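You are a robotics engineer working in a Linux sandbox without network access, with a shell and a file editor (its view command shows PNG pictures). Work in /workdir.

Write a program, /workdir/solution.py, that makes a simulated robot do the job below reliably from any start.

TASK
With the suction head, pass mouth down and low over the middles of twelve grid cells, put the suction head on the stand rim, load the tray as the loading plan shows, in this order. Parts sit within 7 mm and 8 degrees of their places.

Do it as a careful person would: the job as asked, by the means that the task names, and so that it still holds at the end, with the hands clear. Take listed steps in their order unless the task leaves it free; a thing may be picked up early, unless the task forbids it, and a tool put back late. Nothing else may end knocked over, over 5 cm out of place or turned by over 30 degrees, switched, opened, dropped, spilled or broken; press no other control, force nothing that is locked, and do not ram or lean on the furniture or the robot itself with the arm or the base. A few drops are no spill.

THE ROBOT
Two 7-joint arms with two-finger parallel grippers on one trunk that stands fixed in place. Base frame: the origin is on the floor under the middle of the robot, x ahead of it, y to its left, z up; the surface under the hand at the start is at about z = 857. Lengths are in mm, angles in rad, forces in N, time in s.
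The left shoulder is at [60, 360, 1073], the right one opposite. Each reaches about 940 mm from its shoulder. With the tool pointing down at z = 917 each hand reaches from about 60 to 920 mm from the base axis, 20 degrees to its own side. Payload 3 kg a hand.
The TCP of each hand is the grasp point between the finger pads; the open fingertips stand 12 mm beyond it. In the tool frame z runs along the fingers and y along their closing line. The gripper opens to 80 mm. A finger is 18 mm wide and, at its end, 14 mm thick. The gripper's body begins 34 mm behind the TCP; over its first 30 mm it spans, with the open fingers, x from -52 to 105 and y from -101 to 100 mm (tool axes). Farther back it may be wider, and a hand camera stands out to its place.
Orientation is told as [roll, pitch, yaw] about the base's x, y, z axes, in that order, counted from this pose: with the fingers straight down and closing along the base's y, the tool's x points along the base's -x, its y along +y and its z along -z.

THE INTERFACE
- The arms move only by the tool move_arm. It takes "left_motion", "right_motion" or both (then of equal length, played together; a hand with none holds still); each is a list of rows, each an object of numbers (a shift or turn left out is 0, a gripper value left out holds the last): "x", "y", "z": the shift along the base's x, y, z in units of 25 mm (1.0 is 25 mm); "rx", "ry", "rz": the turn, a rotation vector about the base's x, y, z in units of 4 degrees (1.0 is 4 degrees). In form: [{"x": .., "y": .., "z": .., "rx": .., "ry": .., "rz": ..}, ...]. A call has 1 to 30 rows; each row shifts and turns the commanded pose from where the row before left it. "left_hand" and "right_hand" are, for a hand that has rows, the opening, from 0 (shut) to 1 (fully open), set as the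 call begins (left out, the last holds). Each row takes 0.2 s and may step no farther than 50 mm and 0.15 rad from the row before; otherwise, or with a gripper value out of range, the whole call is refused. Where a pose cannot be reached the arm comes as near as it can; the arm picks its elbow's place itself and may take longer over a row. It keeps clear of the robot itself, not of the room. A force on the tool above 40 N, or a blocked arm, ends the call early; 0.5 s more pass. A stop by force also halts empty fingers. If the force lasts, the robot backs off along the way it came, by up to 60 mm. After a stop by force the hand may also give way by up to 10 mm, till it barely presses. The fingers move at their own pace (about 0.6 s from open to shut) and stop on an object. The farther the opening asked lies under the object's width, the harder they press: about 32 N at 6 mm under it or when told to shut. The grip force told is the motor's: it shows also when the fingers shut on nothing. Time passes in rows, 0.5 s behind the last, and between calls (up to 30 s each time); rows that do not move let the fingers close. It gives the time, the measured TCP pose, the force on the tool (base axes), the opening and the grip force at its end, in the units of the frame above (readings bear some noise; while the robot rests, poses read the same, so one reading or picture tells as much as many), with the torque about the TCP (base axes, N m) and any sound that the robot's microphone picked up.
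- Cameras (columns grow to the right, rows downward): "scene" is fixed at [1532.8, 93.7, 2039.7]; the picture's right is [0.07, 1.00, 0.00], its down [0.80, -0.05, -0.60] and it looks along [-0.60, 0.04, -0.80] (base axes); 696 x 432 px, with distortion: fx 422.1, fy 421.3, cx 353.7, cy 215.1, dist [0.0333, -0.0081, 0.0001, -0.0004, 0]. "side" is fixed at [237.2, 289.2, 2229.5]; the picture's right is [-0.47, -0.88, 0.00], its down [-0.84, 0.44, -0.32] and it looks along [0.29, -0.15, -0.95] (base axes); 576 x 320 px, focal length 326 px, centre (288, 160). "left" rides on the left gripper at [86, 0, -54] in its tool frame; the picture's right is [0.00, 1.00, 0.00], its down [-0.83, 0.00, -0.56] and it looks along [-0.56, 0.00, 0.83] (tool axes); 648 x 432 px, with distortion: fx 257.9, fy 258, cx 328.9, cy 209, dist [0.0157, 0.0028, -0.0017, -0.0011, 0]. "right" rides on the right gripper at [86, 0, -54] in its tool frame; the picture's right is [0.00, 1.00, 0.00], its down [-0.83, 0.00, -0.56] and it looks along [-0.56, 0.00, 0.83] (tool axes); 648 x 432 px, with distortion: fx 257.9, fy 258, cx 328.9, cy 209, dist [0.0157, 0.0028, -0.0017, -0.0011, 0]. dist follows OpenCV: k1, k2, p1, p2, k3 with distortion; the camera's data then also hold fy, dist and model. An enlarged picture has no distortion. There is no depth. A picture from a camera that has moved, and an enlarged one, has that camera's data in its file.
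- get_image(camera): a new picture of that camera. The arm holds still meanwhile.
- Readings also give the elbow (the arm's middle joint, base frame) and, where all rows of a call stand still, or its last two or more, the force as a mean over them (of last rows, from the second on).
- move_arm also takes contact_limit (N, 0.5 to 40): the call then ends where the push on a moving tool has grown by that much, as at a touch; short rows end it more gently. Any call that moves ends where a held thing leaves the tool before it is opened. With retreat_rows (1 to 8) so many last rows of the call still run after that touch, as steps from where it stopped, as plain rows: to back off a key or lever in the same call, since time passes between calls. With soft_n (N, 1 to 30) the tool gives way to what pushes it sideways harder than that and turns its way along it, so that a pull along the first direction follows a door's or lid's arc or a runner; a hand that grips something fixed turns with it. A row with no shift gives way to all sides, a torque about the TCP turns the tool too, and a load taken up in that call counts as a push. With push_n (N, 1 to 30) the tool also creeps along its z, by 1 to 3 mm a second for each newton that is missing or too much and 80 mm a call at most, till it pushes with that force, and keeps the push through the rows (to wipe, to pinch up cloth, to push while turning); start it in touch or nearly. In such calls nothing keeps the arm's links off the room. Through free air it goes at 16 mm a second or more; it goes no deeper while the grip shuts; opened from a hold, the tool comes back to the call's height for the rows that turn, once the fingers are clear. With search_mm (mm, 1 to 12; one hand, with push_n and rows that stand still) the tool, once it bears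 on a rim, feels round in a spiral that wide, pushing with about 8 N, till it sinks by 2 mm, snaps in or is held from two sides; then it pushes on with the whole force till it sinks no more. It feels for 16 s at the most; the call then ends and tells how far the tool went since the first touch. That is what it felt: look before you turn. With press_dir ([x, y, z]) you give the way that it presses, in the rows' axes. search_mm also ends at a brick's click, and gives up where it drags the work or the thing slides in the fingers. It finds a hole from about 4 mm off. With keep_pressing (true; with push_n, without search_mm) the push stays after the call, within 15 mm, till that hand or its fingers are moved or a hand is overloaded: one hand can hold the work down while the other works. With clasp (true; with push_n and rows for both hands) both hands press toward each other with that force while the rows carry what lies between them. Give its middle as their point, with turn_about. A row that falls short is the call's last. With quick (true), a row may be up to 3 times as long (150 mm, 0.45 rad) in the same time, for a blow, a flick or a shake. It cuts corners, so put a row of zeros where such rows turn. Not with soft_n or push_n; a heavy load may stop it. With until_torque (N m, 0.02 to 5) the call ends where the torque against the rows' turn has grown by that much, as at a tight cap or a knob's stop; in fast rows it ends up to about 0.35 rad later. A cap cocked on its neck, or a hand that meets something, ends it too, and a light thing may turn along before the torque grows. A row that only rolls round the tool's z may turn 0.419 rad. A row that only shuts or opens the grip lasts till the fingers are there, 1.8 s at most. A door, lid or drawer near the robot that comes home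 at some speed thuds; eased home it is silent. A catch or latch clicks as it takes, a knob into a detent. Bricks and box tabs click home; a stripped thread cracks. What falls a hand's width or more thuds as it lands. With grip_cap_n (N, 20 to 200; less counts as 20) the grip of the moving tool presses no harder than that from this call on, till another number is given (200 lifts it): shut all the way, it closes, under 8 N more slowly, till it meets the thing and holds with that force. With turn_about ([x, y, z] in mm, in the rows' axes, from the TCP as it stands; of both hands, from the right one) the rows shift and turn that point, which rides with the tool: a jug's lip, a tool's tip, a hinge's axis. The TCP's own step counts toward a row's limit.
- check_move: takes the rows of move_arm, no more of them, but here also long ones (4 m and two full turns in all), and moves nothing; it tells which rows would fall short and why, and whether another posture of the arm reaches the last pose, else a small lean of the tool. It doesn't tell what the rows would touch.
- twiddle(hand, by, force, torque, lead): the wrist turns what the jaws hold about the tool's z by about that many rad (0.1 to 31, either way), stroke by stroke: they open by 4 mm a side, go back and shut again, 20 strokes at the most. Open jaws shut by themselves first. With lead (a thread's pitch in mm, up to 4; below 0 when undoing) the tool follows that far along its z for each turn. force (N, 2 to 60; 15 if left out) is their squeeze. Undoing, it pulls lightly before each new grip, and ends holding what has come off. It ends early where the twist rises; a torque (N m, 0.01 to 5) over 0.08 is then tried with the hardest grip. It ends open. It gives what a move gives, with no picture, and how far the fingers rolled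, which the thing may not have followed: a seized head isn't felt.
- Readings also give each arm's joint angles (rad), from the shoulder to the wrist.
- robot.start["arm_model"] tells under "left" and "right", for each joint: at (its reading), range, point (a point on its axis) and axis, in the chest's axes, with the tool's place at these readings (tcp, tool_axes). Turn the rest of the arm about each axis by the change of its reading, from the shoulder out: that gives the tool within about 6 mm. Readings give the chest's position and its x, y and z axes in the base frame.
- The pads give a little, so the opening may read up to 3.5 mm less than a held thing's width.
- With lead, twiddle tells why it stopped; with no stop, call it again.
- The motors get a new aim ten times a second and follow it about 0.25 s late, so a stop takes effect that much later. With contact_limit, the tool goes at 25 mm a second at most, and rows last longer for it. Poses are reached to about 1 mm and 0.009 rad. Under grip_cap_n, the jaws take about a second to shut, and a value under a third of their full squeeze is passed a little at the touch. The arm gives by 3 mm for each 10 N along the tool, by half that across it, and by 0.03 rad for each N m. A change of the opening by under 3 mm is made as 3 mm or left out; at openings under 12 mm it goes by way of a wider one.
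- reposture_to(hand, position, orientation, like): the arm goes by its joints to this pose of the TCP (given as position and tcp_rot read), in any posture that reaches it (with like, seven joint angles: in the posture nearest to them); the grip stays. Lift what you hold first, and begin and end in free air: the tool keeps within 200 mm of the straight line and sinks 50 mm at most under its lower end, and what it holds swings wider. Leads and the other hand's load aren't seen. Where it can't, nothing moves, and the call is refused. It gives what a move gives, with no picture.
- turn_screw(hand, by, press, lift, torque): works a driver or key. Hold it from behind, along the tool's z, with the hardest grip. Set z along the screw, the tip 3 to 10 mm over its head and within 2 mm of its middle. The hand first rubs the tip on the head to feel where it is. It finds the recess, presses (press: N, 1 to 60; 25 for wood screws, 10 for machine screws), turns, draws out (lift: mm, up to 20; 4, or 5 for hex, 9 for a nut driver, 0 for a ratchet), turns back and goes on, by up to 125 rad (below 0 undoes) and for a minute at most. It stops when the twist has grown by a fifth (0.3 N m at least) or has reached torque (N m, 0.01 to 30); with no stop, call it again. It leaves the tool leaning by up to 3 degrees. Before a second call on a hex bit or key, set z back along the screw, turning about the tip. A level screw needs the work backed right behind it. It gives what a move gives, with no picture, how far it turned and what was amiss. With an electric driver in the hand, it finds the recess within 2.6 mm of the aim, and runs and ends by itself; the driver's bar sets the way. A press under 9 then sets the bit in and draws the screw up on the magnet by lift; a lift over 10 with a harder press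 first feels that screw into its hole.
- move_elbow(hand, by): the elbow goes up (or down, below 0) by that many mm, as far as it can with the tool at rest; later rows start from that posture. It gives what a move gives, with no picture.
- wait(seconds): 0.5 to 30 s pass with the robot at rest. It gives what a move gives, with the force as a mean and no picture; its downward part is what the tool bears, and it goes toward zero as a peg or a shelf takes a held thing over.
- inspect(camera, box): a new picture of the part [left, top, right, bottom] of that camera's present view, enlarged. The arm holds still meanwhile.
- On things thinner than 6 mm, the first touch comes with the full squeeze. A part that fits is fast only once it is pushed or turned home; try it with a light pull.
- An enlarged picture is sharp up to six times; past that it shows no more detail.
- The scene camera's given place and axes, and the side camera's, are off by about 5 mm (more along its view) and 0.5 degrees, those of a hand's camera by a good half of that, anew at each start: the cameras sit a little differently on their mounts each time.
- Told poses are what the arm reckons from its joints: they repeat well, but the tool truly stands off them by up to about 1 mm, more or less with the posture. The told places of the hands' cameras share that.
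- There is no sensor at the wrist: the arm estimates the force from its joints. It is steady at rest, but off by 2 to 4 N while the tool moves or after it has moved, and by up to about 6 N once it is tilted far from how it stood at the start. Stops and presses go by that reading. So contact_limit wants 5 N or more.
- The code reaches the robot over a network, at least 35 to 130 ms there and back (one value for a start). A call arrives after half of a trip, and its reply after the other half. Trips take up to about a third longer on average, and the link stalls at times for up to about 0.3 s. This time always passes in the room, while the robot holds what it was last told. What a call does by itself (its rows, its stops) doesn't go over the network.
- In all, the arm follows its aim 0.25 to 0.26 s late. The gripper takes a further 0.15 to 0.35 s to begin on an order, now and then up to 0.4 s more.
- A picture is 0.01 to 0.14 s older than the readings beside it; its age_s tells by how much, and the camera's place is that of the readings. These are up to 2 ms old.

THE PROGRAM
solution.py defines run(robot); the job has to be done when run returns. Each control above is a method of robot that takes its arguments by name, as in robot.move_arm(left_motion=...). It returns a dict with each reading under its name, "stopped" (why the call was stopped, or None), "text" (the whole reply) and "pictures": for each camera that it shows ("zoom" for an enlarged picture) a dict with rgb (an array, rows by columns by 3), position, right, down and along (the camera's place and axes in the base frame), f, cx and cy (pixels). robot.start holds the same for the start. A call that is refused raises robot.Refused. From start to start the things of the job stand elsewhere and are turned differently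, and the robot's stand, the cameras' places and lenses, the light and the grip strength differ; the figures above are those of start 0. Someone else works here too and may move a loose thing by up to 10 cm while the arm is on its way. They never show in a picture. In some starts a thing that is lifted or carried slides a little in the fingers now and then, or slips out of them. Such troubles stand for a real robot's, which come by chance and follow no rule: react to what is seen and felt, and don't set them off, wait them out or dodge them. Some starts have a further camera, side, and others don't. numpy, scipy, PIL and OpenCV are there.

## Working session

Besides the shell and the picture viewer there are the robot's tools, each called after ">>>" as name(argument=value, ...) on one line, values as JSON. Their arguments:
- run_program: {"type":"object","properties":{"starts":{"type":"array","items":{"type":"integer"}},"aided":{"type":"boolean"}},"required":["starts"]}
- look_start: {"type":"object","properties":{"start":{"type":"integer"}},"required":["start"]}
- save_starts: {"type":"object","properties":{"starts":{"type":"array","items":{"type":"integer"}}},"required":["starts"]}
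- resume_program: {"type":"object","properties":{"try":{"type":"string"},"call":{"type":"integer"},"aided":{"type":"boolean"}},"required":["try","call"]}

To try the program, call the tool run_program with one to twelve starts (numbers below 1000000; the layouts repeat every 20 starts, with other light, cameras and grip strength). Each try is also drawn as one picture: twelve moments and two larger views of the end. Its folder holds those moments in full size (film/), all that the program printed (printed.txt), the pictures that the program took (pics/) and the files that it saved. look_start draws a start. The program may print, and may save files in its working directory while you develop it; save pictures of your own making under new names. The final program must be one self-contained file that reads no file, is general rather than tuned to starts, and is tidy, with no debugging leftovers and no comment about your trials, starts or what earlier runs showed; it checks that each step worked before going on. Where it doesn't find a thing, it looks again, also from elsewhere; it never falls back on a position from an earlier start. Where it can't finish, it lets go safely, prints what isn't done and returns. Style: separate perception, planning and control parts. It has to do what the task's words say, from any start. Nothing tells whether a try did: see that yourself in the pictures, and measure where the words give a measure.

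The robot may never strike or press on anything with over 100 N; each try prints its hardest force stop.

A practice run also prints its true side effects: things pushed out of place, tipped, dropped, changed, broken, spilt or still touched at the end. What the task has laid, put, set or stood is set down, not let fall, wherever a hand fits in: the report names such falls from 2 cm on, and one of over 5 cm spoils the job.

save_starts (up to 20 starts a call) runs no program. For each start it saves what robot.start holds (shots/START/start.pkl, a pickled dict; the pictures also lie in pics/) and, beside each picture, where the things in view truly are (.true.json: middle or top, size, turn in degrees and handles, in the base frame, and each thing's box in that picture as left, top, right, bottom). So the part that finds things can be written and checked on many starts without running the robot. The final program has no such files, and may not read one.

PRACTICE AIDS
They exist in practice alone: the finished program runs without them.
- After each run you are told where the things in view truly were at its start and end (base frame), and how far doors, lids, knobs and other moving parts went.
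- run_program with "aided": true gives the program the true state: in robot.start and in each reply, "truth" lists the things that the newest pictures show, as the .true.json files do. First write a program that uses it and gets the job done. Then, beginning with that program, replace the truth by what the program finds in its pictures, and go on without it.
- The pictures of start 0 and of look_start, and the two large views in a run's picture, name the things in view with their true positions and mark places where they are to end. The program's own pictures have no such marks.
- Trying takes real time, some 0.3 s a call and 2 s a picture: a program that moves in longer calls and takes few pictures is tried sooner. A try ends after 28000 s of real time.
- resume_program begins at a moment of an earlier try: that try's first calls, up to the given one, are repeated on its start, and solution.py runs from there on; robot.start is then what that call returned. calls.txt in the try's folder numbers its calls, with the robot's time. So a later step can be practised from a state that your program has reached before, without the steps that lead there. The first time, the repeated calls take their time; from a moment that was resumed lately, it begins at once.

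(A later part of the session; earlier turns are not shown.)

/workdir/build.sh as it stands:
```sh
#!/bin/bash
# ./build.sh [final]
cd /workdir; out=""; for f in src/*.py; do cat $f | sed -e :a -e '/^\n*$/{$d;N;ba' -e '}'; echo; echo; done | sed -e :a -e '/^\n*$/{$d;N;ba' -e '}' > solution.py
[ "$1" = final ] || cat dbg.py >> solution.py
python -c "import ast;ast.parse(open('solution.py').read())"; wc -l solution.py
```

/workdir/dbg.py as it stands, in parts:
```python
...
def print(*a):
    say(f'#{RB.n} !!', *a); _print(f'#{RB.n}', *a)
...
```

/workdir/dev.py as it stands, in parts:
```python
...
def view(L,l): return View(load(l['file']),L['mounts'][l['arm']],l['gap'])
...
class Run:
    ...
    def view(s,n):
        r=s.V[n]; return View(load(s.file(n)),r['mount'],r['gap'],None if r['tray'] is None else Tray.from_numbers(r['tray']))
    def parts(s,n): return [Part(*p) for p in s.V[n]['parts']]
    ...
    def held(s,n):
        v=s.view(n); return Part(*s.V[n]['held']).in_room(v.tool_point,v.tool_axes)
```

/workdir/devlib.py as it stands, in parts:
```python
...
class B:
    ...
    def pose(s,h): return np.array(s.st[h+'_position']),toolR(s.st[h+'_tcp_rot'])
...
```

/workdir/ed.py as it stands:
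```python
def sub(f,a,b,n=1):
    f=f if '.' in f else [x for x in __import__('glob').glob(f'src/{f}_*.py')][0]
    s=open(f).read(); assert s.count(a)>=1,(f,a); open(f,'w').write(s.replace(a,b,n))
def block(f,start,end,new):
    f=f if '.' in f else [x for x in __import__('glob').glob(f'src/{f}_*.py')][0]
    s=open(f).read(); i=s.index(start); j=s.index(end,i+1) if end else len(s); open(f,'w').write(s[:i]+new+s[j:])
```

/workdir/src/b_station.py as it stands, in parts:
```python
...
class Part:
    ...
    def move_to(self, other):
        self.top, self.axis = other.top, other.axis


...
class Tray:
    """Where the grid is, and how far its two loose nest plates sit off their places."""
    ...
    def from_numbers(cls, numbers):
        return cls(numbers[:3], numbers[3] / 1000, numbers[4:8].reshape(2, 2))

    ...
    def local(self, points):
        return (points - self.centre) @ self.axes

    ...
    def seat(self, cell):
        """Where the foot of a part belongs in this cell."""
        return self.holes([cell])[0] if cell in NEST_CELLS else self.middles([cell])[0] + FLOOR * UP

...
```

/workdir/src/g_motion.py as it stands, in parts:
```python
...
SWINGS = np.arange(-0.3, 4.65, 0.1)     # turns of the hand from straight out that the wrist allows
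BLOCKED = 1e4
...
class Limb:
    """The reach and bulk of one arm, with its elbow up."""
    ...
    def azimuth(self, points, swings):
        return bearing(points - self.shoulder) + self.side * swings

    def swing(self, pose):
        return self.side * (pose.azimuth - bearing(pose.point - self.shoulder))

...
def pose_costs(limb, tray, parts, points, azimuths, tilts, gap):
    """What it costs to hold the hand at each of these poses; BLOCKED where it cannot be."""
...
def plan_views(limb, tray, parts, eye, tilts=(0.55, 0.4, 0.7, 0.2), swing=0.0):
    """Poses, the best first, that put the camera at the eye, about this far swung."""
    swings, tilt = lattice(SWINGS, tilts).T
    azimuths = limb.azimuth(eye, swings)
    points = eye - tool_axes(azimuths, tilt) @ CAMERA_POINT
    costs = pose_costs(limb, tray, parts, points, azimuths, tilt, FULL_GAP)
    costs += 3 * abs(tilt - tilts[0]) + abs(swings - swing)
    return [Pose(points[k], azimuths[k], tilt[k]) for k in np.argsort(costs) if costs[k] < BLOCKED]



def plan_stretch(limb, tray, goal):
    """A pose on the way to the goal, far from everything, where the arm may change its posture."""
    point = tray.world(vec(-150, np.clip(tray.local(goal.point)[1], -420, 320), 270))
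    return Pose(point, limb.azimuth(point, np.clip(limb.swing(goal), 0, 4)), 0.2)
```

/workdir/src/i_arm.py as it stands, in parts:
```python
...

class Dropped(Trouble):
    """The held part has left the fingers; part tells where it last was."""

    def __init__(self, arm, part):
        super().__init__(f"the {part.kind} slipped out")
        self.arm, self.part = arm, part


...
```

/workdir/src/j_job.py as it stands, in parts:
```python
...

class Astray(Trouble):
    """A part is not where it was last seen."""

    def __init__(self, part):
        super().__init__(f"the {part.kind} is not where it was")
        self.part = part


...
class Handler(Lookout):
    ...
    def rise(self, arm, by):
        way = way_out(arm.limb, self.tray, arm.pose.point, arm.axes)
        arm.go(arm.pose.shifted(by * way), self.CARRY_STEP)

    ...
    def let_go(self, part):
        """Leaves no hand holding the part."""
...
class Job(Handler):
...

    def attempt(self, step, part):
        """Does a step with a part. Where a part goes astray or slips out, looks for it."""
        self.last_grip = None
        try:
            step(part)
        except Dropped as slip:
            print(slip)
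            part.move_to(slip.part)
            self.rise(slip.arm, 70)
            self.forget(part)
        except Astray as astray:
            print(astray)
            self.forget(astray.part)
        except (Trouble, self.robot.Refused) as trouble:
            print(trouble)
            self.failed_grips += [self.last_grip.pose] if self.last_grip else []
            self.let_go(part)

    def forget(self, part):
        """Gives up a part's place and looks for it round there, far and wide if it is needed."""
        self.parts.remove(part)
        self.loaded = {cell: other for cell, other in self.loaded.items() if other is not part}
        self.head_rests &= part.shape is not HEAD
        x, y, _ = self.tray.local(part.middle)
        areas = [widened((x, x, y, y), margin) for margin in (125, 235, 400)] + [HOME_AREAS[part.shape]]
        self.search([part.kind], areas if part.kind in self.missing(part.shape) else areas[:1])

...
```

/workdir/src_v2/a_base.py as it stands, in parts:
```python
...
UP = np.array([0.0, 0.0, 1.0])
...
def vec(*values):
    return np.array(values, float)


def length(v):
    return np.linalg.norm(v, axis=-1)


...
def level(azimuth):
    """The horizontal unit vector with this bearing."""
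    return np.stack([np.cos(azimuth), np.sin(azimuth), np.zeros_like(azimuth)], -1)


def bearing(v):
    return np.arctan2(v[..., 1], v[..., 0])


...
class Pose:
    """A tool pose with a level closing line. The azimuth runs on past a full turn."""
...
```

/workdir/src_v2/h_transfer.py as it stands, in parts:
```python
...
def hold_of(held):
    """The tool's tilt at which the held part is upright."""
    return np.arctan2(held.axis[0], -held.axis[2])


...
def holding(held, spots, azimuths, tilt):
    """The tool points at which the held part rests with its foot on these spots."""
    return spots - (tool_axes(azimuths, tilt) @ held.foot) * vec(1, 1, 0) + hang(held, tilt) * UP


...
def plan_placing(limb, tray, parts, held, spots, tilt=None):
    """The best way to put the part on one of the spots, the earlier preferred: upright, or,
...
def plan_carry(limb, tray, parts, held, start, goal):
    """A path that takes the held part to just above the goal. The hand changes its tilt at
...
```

```bash
cd /workdir && cat dev.py | head -60; cat > t42.py <<'E'
from mock import *
R=Run('020_start47')
v=R.view(317); parts=R.parts(317); held=R.held(317); tray=Tray.from_numbers(R.V[317]['tray'])
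limb=Limb(1,vec(60,360,1073))
ax=v.tool_axes; az=bearing(np.cross(UP,ax[:,1])); start=Pose(v.tool_point,az,np.arctan2(ax[:,2]@level(az),-ax[2,2]))
others=[p for p in parts if length(p.top-vec(753,601,929))>10]
pl=plan_placing(limb,tray,others,held,tray.seat((0,1))[None]); az=pl.pose.azimuth
print(limb.swing(start),limb.swing(pl.pose))
goal=Pose(holding(held,tray.seat((0,1))-50*level(az),az,hold_of(held)),az,hold_of(held))
_steer=steer
def steer(limb, tray, parts, track, start, goal, gap):
    azimuths = limb.azimuth(track[:, None, :3], SWINGS)
    costs = pose_costs(limb, tray, parts, track[:, None, :3], azimuths, track[:, 3:], gap)
    for t,c in list(zip(track,costs))[::3]: print(tray.local(t[:3]).round(),''.join('#' if x>=BLOCKED else '.' for x in c))
    print()
    return _steer(limb, tray, parts, track, start, goal, gap)
import dev
plan_carry.__globals__['steer']=steer
try: plan_carry(limb,tray,others,held,start,goal)
except Trouble as t: print(t)
E
python t42.py
```

```text
import glob,pickle,time,sys,json
for f in sorted(glob.glob('src/[a-h]_*.py')): exec(compile(open(f).read(),f,'exec'))
from tools_m import load,montage
import tools_m
np.set_printoptions(precision=1,suppress=True,linewidth=200)
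def dataset(d):
    L=pickle.load(open(d+'/log.pkl','rb')); fs=[f for f in sorted(glob.glob(d+'/pics/*.png')) if '/000' not in f]
    for l,f in zip(L['log'],fs): l['file']=f
    return L
def view(L,l): return View(load(l['file']),L['mounts'][l['arm']],l['gap'])
def draw(v,parts,scale=1,col=(0,0,255)):
    im=cv2.resize(v.rgb[:,:,::-1].astype(np.uint8),None,fx=scale,fy=scale,interpolation=cv2.INTER_CUBIC)
    for p in parts:
        P,T,S=outline(p.shape,p.top[None],p.axis[None],v)
        for u in (v.project(P[0][S[0]])+.5)*scale:
            if abs(u).max()<1e4: cv2.circle(im,tuple(np.round(u*8).astype(int)),6,col,-1,cv2.LINE_AA,3)
    return im
def crop(v,p,half=45,scale=4,marks=True):
    im=draw(v,[p] if marks else [],scale); u=((v.project(p.middle)+.5)*scale)
    return cv2.getRectSubPix(im,(2*half*scale,)*2,tuple(u))
class Run:
    def __init__(s,d):
        s.d=glob.glob('runs/'+d+'*')[0] if not d.startswith('runs') else d; s.V={v['n']:v for v in pickle.load(open(s.d+'/views.pkl','rb'))}
    def file(s,n):
        fs=sorted([f for f in glob.glob(s.d+'/pics/*.png') if '/000' not in f],key=lambda f:int(f.split('/')[-1].split('_')[0]))
        return fs[[k for k in s.V if k].index(n)]
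    def view(s,n):
        r=s.V[n]; return View(load(s.file(n)),r['mount'],r['gap'],None if r['tray'] is None else Tray.from_numbers(r['tray']))
    def parts(s,n): return [Part(*p) for p in s.V[n]['parts']]
    def near(s,n,p): return min(s.parts(n),key=lambda q:length(q.top-vec(*p)))
    def held(s,n):
        v=s.view(n); return Part(*s.V[n]['held']).in_room(v.tool_point,v.tool_axes)
0.8008758304764849 -0.521098488837133
[-47. 601. 113.] ######................############################
[-47. 601. 124.] #######................###########################
[-47. 601. 124.] ########..############.###########################
[-47. 601. 124.] ##################################################
[-47. 601. 124.] ##########################################........
[-47. 601. 124.] #######################################...........
[-47. 601. 124.] ######################################............
[-47. 601. 124.] #######################################...........
[-47. 601. 124.] ##################################################
[-47. 601. 124.] ##################################################
[-47. 601. 124.] ##################################################
[-47. 601. 124.] ##################################################
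[-47. 601. 124.] ##################################################
[-47. 601. 124.] ##################################################
[-47. 601. 120.] ##################################################
[-47. 601.  84.] ##################################################
[-47. 601.  49.] ##################################################
[-47. 601.  13.] ##################################################
[-47. 601. -23.] ##################################################
[-47. 601. -59.] ##################################################
[-47. 601. -95.] ##################################################
[ -47.  601. -131.] ##################################################
[ -47.  601. -167.] ##################################################
[ -47.  601. -203.] ##################################################
[ -47.  601. -239.] ##################################################
[ -47.  601. -274.] ##################################################
[ -47.  601. -310.] ##################################################
[ -47.  601. -346.] ##################################################
[ -47.  601. -382.] ##################################################
[ -47.  601. -418.] ##################################################
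[ -47.  601. -454.] ##################################################
[ -47.  601. -490.] ##################################################
[ -47.  601. -526.] ##################################################
[ -47.  601. -561.] ##################################################
[ -47.  601. -597.] ##################################################
[ -47.  601. -633.] ##################################################
[ -47.  601. -669.] ##################################################
[ -47.  601. -705.] ##################################################
[ -47.  601. -741.] ##################################################
[ -47.  601. -777.] ##################################################
[ -47.  601. -813.] ##################################################
[ -46.  592. -838.] ##################################################
[ -46.  559. -838.] ##################################################
[ -55.  526. -838.] ##################################################
[ -56.  493. -838.] ##################################################
[ -56.  460. -838.] ##################################################
[ -56.  427. -838.] ##################################################
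[ -56.  394. -838.] ##################################################
[ -56.  361. -838.] ##################################################
[ -52.  328. -838.] ##################################################
[ -32.  301. -838.] ##################################################
[  -6.  280. -838.] ##################################################
[  25.  269. -838.] ##################################################
[  58.  264. -838.] ##################################################
[  90.  257. -838.] ##################################################
[ 116.  236. -840.] ##################################################
[ 138.  214. -853.] ##################################################
[ 161.  191. -861.] ##################################################
[ 185.  167. -861.] ##################################################
[ 208.  144. -866.] ##################################################
[ 231.  121. -875.] ##################################################
[ 251.   94. -875.] ##################################################
[ 256.   62. -875.] ##################################################
[ 256.   28. -875.] ##################################################
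[ 256.   -4. -872.] ##################################################
[ 257.  -35. -861.] ##################################################
[ 283.  -52. -861.] ##################################################
[ 318.  -60. -860.] ##################################################
[ 353.  -62. -855.] ##################################################
[ 388.  -64. -850.] ##################################################
[ 424.  -66. -845.] ##################################################
[ 459.  -69. -840.] ##################################################
[ 494.  -70. -838.] ##################################################
[ 530.  -71. -838.] ##################################################
[ 566.  -72. -838.] ##################################################
[ 602.  -74. -838.] ##################################################
[ 638.  -75. -838.] ##################################################
[ 673.  -76. -838.] ##################################################
[ 709.  -77. -838.] ##################################################
[ 745.  -78. -838.] ##################################################

[-47. 601. 113.] ######................############################
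[-46. 591.  80.] #####..........###....############################
[-45. 564.  71.] #####..........#####...###########################
[-54. 532.  71.] ...................####.##########################
[-56. 499.  71.] ..###.................############################
[-56. 466.  71.] ..###....................#########################
[-56. 433.  71.] .#####...................#########################
[-56. 399.  71.] .#####...................#######################..
[-56. 366.  71.] .#####...................####################.....
[-54. 333.  71.] .#####...................####################.....
[-36. 305.  71.] ........................######################....
[-11. 283.  71.] ......................##########################..
[ 20. 271.  71.] ....................##############################
[ 52. 264.  71.] ...................###############################
[ 85. 260.  71.] .................#################################
[112. 240.  71.] ..............####################################
[135. 217.  59.] ...........#######################################
[157. 195.  49.] ........##########################################
[181. 171.  48.] ##################################################
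[205. 147.  45.] ##################################################
[227. 125.  34.] ##################################################
[249.  99.  34.] ##################################################
[256.  67.  34.] ##################################################
[256.  34.  34.] ##################################################
[256.   1.  35.] ##################################################
[256. -30.  48.] ##################################################
[278. -51.  48.] ##################################################
[312. -59.  48.] ##################################################
[347. -62.  53.] ##################################################
[382. -64.  58.] ##################################################
[418. -66.  63.] ##################################################
[453. -68.  68.] ##################################################
[488. -70.  71.] ##################################################
[524. -71.  71.] ##################################################
[560. -72.  71.] ##################################################
[596. -73.  71.] ##################################################
[632. -74.  71.] ##################################################
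[667. -76.  71.] ##################################################
[703. -77.  71.] ##################################################
[739. -78.  71.] ##################################################
[756. -78.  90.] ##################################################
[756. -78. 124.] ##################################################
[756. -78. 124.] ##################################################
[756. -78. 124.] ##################################################
[756. -78. 124.] ##################################################
[756. -78. 124.] ##################################################
[756. -78. 124.] ##################################################
[756. -78. 124.] ##################################################
[756. -78. 124.] ##################################################
[756. -78. 124.] ##################################################
[756. -78. 124.] ##################################################
[756. -78. 124.] ##################################################
[756. -78. 124.] ##################################################
[756. -78. 124.] ##################################################
[756. -78. 124.] ##################################################
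[756. -78. 106.] ##################################################
[756. -78.  70.] ##################################################
[756. -78.  34.] ##################################################
[756. -78.  -2.] ##################################################
[756. -78. -38.] ##################################################
[756. -78. -74.] ##################################################
[ 756.  -78. -110.] ##################################################
[ 756.  -78. -145.] ##################################################
[ 756.  -78. -181.] ##################################################
[ 756.  -78. -217.] ##################################################
[ 756.  -78. -253.] ##################################################
[ 756.  -78. -289.] ##################################################
[ 756.  -78. -325.] ##################################################
[ 756.  -78. -361.] ##################################################
[ 756.  -78. -397.] ##################################################
[ 756.  -78. -432.] ##################################################
[ 756.  -78. -468.] ##################################################
[ 756.  -78. -504.] ##################################################
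[ 756.  -78. -540.] ##################################################
[ 756.  -78. -576.] ##################################################
[ 756.  -78. -612.] ##################################################
[ 756.  -78. -648.] ##################################################
[ 756.  -78. -684.] ##################################################
[ 756.  -78. -719.] ##################################################
[ 756.  -78. -755.] ##################################################
[ 756.  -78. -791.] ##################################################
[ 756.  -78. -827.] ##################################################

[-47. 601. 113.] ######................############################
[-46. 591.  80.] #####..........###....############################
[-45. 564.  71.] #####..........#####...###########################
[-54. 532.  71.] ...................####.##########################
[-56. 499.  71.] ..###.................############################
[-56. 466.  71.] ..###....................#########################
[-56. 433.  71.] .#####...................#########################
[-56. 399.  71.] .#####...................#######################..
[-56. 366.  71.] .#####...................####################.....
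[-54. 333.  71.] .#####...................####################.....
[-36. 305.  71.] ........................######################....
[-11. 283.  71.] ......................##########################..
[ 20. 271.  71.] ....................##############################
[ 52. 264.  72.] ...................###############################
[ 52. 264. 107.] ...................###############################
[ 52. 264. 124.] ...................###############################
[ 52. 264. 124.] ...................###############################
[ 52. 264. 124.] ...................###############################
[ 52. 264. 124.] ###################...............................
[ 52. 264. 124.] ###################...............................
[ 52. 264. 124.] ####################..............................
[ 52. 264. 124.] ####################..............................
[ 52. 264. 124.] ##########################################.......#
[ 52. 264. 124.] ##################################################
[ 52. 264. 124.] ##################################################
[ 52. 264. 124.] ##################################################
[ 52. 264. 124.] ##################################################
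[ 52. 264. 124.] ##################################################
< truncated lines 226-1045 >
...################################
[ 52. 264.  33.] ##################################################
[ 52. 264.  -3.] ##################################################
[ 52. 264. -39.] ##################################################
[ 52. 264. -75.] ##################################################
[  52.  264. -111.] ##################################################
[  52.  264. -147.] ##################################################
[  52.  264. -183.] ##################################################
[  52.  264. -219.] ##################################################
[  52.  264. -255.] ##################################################
[  52.  264. -291.] ##################################################
[  52.  264. -327.] ##################################################
[  52.  264. -363.] ##################################################
[  52.  264. -399.] ##################################################
[  52.  264. -435.] ##################################################
[  52.  264. -471.] ##################################################
[  52.  264. -507.] ##################################################
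[  52.  264. -543.] ##################################################
[  52.  264. -579.] ##################################################
[  52.  264. -614.] ##################################################
[  52.  264. -650.] ##################################################
[  52.  264. -686.] ##################################################
[  52.  264. -722.] ##################################################
[  52.  264. -758.] ##################################################
[  85.  260. -758.] ##################################################
[ 112.  240. -758.] ##################################################
[ 135.  217. -770.] ##################################################
[ 157.  195. -781.] ##################################################
[ 181.  171. -781.] ##################################################
[ 205.  147. -785.] ##################################################
[ 227.  125. -795.] ##################################################
[ 249.   99. -795.] ##################################################
[ 256.   67. -795.] ##################################################
[ 256.   33. -795.] ##################################################
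[ 256.    0. -794.] ##################################################
[ 256.  -30. -782.] ##################################################
[ 279.  -51. -781.] ##################################################
[ 313.  -59. -781.] ##################################################
[ 348.  -62. -776.] ##################################################
[ 384.  -64. -771.] ##################################################
[ 419.  -66. -766.] ##################################################
[ 454.  -68. -761.] ##################################################
[ 490.  -70. -758.] ##################################################
[ 526.  -71. -758.] ##################################################
[ 562.  -72. -758.] ##################################################
[ 597.  -73. -758.] ##################################################
[ 633.  -75. -758.] ##################################################
[ 669.  -76. -758.] ##################################################
[ 705.  -77. -758.] ##################################################
[ 741.  -78. -758.] ##################################################
[ 756.  -78. -779.] ##################################################
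[ 756.  -78. -814.] ##################################################

[-47. 601. 113.] ######................############################
[-47. 601. 148.] ######................############################
[-45. 571. 151.] #####.................############################
[-52. 539. 151.] .......................###########################
[-56. 506. 151.] ........................##########################
[-56. 473. 151.] ........................##########################
[-56. 440. 151.] ........................##########################
[-56. 408. 151.] ........................#####################.....
[-56. 408. 151.] .............................############.........
[-56. 408. 151.] ..................................................
[-56. 408. 151.] ..................................................
[-56. 408. 151.] ..................................................
[-56. 408. 151.] ##########........................................
[-56. 408. 151.] ##############....................................
[-56. 408. 151.] #################...........##############........
[-56. 408. 151.] ###############################################...
[-56. 408. 151.] ##################################################
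[-56. 408. 151.] ##################################################
[-56. 408. 151.] ##################################################
[-56. 408. 151.] ##################################################
[-56. 408. 151.] ##################################################
[-56. 408. 132.] ##################################################
[-56. 408.  96.] ##################################################
[-56. 408.  60.] ##################################################
[-56. 408.  24.] ##################################################
[-56. 408. -12.] ##################################################
[-56. 408. -47.] ##################################################
[-56. 408. -83.] ##################################################
[ -56.  408. -119.] ##################################################
[ -56.  408. -155.] ##################################################
[ -56.  408. -191.] ##################################################
[ -56.  408. -227.] ##################################################
[ -56.  408. -263.] ##################################################
[ -56.  408. -299.] ##################################################
[ -56.  408. -335.] ##################################################
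[ -56.  408. -371.] ##################################################
[ -56.  408. -407.] ##################################################
[ -56.  408. -443.] ##################################################
[ -56.  408. -479.] ##################################################
[ -56.  408. -515.] ##################################################
[ -56.  408. -551.] ##################################################
[ -56.  408. -587.] ##################################################
[ -56.  408. -623.] ##################################################
[ -56.  408. -659.] ##################################################
[ -56.  408. -695.] ##################################################
[ -56.  408. -731.] ##################################################
[ -56.  400. -758.] ##################################################
[ -56.  367. -758.] ##################################################
[ -54.  334. -758.] ##################################################
[ -37.  305. -758.] ##################################################
[ -11.  283. -758.] ##################################################
[  20.  271. -758.] ##################################################
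[  52.  264. -758.] ##################################################
[  85.  260. -758.] ##################################################
[ 112.  240. -758.] ##################################################
[ 135.  217. -770.] ##################################################
[ 157.  195. -781.] ##################################################
[ 181.  171. -781.] ##################################################
[ 205.  147. -785.] ##################################################
[ 227.  125. -795.] ##################################################
[ 249.   99. -795.] ##################################################
[ 256.   67. -795.] ##################################################
[ 256.   33. -795.] ##################################################
[ 256.    0. -794.] ##################################################
[ 256.  -30. -782.] ##################################################
[ 279.  -51. -781.] ##################################################
[ 313.  -59. -781.] ##################################################
[ 348.  -62. -776.] ##################################################
[ 384.  -64. -771.] ##################################################
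[ 419.  -66. -766.] ##################################################
[ 454.  -68. -761.] ##################################################
[ 490.  -70. -758.] ##################################################
[ 526.  -71. -758.] ##################################################
[ 562.  -72. -758.] ##################################################
[ 597.  -73. -758.] ##################################################
[ 633.  -75. -758.] ##################################################
[ 669.  -76. -758.] ##################################################
[ 705.  -77. -758.] ##################################################
[ 741.  -78. -758.] ##################################################
[ 756.  -78. -779.] ##################################################
[ 756.  -78. -814.] ##################################################

[-47. 601. 113.] ######................############################
[-47. 601. 148.] ######................############################
[-45. 571. 151.] #####.................############################
[-52. 539. 151.] .......................###########################
[-56. 506. 151.] ........................##########################
[-56. 473. 151.] ........................##########################
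[-56. 440. 151.] ........................##########################
[-56. 406. 151.] ........................#####################.....
[-56. 373. 151.] .........................####################.....
[-55. 340. 151.] ........................#####################.....
[-41. 310. 151.] .......................#######################....
[-17. 287. 151.] ......................##########################..
[ 14. 273. 151.] ....................#############################.
[ 46. 265. 151.] ...................###############################
[ 79. 262. 151.] .................#################################
[107. 244. 151.] ...............###################################
[130. 222. 142.] .............#####################################
[152. 200. 129.] ..........########################################
[176. 176. 128.] ##################################################
[200. 152. 126.] ##################################################
[223. 129. 115.] ##################################################
[243. 108. 114.] ##################################################
[243. 108. 114.] ##################################################
[243. 108. 114.] ##################################################
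[243. 108. 114.] ##################################################
[243. 108. 114.] ##################################################
[243. 108. 114.] ##################################################
[243. 108. 114.] ##################################################
[243. 108. 114.] ##################################################
[243. 108. 114.] ##################################################
[243. 108. 114.] ##################################################
[243. 108. 114.] ##################################################
[243. 108. 114.] ##################################################
[243. 108. 114.] ##################################################
[243. 108. 114.] ##################################################
[243. 108.  92.] ##################################################
[243. 108.  56.] ##################################################
[243. 108.  20.] ##################################################
[243. 108. -16.] ##################################################
[243. 108. -52.] ##################################################
[243. 108. -88.] ##################################################
[ 243.  108. -124.] ##################################################
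[ 243.  108. -160.] ##################################################
[ 243.  108. -196.] ##################################################
[ 243.  108. -232.] ##################################################
[ 243.  108. -268.] ##################################################
[ 243.  108. -304.] ##################################################
[ 243.  108. -340.] ##################################################
[ 243.  108. -376.] ##################################################
[ 243.  108. -411.] ##################################################
[ 243.  108. -447.] ##################################################
[ 243.  108. -483.] ##################################################
[ 243.  108. -519.] ##################################################
[ 243.  108. -555.] ##################################################
[ 243.  108. -591.] ##################################################
[ 243.  108. -627.] ##################################################
[ 243.  108. -663.] ##################################################
[ 243.  108. -699.] ##################################################
[ 243.  108. -735.] ##################################################
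[ 243.  108. -771.] ##################################################
[ 249.   99. -795.] ##################################################
[ 256.   67. -795.] ##################################################
[ 256.   33. -795.] ##################################################
[ 256.    0. -794.] ##################################################
[ 256.  -30. -782.] ##################################################
[ 279.  -51. -781.] ##################################################
[ 313.  -59. -781.] ##################################################
[ 348.  -62. -776.] ##################################################
[ 384.  -64. -771.] ##################################################
[ 419.  -66. -766.] ##################################################
[ 454.  -68. -761.] ##################################################
[ 490.  -70. -758.] ##################################################
[ 526.  -71. -758.] ##################################################
[ 562.  -72. -758.] ##################################################
[ 597.  -73. -758.] ##################################################
[ 633.  -75. -758.] ##################################################
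[ 669.  -76. -758.] ##################################################
[ 705.  -77. -758.] ##################################################
[ 741.  -78. -758.] ##################################################
[ 756.  -78. -779.] ##################################################
[ 756.  -78. -814.] ##################################################

no clear way for the brass blank
```

```bash
cd /workdir && sed -i "s/held=R.held(317)/held=Part(*R.V[317]['held'])/" t42.py && python t42.py | awk 'NR<=22'
```

```text
0.8008758304764849 4.59420938383526
[-47. 601. 113.] ######................############################
[-44. 572. 113.] ......................############################
[-44. 539. 113.] .......................###########################
[-44. 506. 113.] .......................###########################
[-44. 473. 113.] ........................##########################
[-51. 441. 113.] ........................##########################
[-73. 415. 113.] ..........................######################..
[-92. 388. 113.] ..###.......................##############........
[-109.  359.  113.] .#####.......................############.........
[-125.  330.  113.] #######........................#######............
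[-128.  297.  113.] #######.........................######............
[-128.  264.  113.] .#####.........................########...........
[-128.  234.   98.] #######.......................##########..........
[-128.  202.   90.] #######......................############.........
[-128.  170.   85.] #######.....................##############........
[-128.  140.   71.] #######....................###############........
[-128.  107.   70.] #######...................#################.......
[-133.   75.   70.] .#####....................##################......

[-47. 601. 113.] ######................############################
[-47. 600. 143.] ######................############################
```

```bash
cd /workdir && python - <<'E'
from ed import *
sub('i','class Dropped(Trouble):','class Dropped(Exception):')
sub('j','class Astray(Trouble):','class Astray(Exception):')
block('j','    def attempt(self, step, part):','    def forget(self, part):','''    def attempt(self, step, part):
        """Does a step with a part. Where a part goes astray or slips out, looks for it."""
        try:
            self.do_or_let_go(step, part)
        except Dropped as slip:
            print(slip)
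            part.move_to(slip.part)
            self.rise(slip.arm, 70)
            self.forget(part)
        except Astray as astray:
            print(astray)
            self.forget(astray.part)

    def do_or_let_go(self, step, part):
        self.last_grip = None
        try:
            step(part)
        except (Trouble, self.robot.Refused) as trouble:
            print(trouble)
            self.failed_grips += [self.last_grip.pose] if self.last_grip else []
            self.let_go(part)

''')
sub('g','np.clip(limb.swing(goal), 0, 4)), 0.2)','np.clip(limb.swing(goal), 0.7, 4)), 0.2)')
sub('g','''< BLOCKED]



def plan_stretch''','''< BLOCKED]


def plan_stretch''')
E
cat ed.py; grep -n "def attempt" -A32 src/j_job.py | head -40; for r in runs/020_start*; do awk '/PICK.*sucti/{n=0} / hold .* foot/{n++} /SET at/{if(!d){print FILENAME, n-1; d=1}}' $r/log.txt; done
```

```text
def sub(f,a,b,n=1):
    f=f if '.' in f else [x for x in __import__('glob').glob(f'src/{f}_*.py')][0]
    s=open(f).read(); assert s.count(a)>=1,(f,a); open(f,'w').write(s.replace(a,b,n))
def block(f,start,end,new):
    f=f if '.' in f else [x for x in __import__('glob').glob(f'src/{f}_*.py')][0]
    s=open(f).read(); i=s.index(start); j=s.index(end,i+1) if end else len(s); open(f,'w').write(s[:i]+new+s[j:])
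383:    def attempt(self, step, part):
384-        """Does a step with a part. Where a part goes astray or slips out, looks for it."""
385-        try:
386-            self.do_or_let_go(step, part)
387-        except Dropped as slip:
388-            print(slip)
389-            part.move_to(slip.part)
390-            self.rise(slip.arm, 70)
391-            self.forget(part)
392-        except Astray as astray:
393-            print(astray)
394-            self.forget(astray.part)
395-
396-    def do_or_let_go(self, step, part):
397-        self.last_grip = None
398-        try:
399-            step(part)
400-        except (Trouble, self.robot.Refused) as trouble:
401-            print(trouble)
402-            self.failed_grips += [self.last_grip.pose] if self.last_grip else []
403-            self.let_go(part)
404-
405-    def forget(self, part):
406-        """Gives up a part's place and looks for it round there, far and wide if it is needed."""
407-        self.parts.remove(part)
408-        self.loaded = {cell: other for cell, other in self.loaded.items() if other is not part}
409-        self.head_rests &= part.shape is not HEAD
410-        x, y, _ = self.tray.local(part.middle)
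411-        areas = [widened((x, x, y, y), margin) for margin in (125, 235, 400)] + [HOME_AREAS[part.shape]]
412-        self.search([part.kind], areas if part.kind in self.missing(part.shape) else areas[:1])
413-
414-    def sweep_and_rest(self, head):
415-        def rest(arm, held):
runs/020_start41/log.txt 16
runs/020_start42/log.txt 16
runs/020_start45/log.txt 16
runs/020_start47/log.txt 16
runs/020_start48/log.txt 16
runs/020_start51/log.txt 16
```

```bash
cd /workdir && ./build.sh && timeout 300 python mock.py 16 | cut -c1-300
```

```text
2001 solution.py
16 12 OK Rsu0.50/0 Rbu0.75/2 Rbu0.50/1 Rbu0.55/1 Lal0.50/0 Lal0.50/1 Lal0.50/1 Lal0.50/1 Lbr0.55/3 Lal0.50/0 Lal0.50/1 Lbr0.90/8 [no clear way for the brass blank] Rbr0.50/1 32s
```

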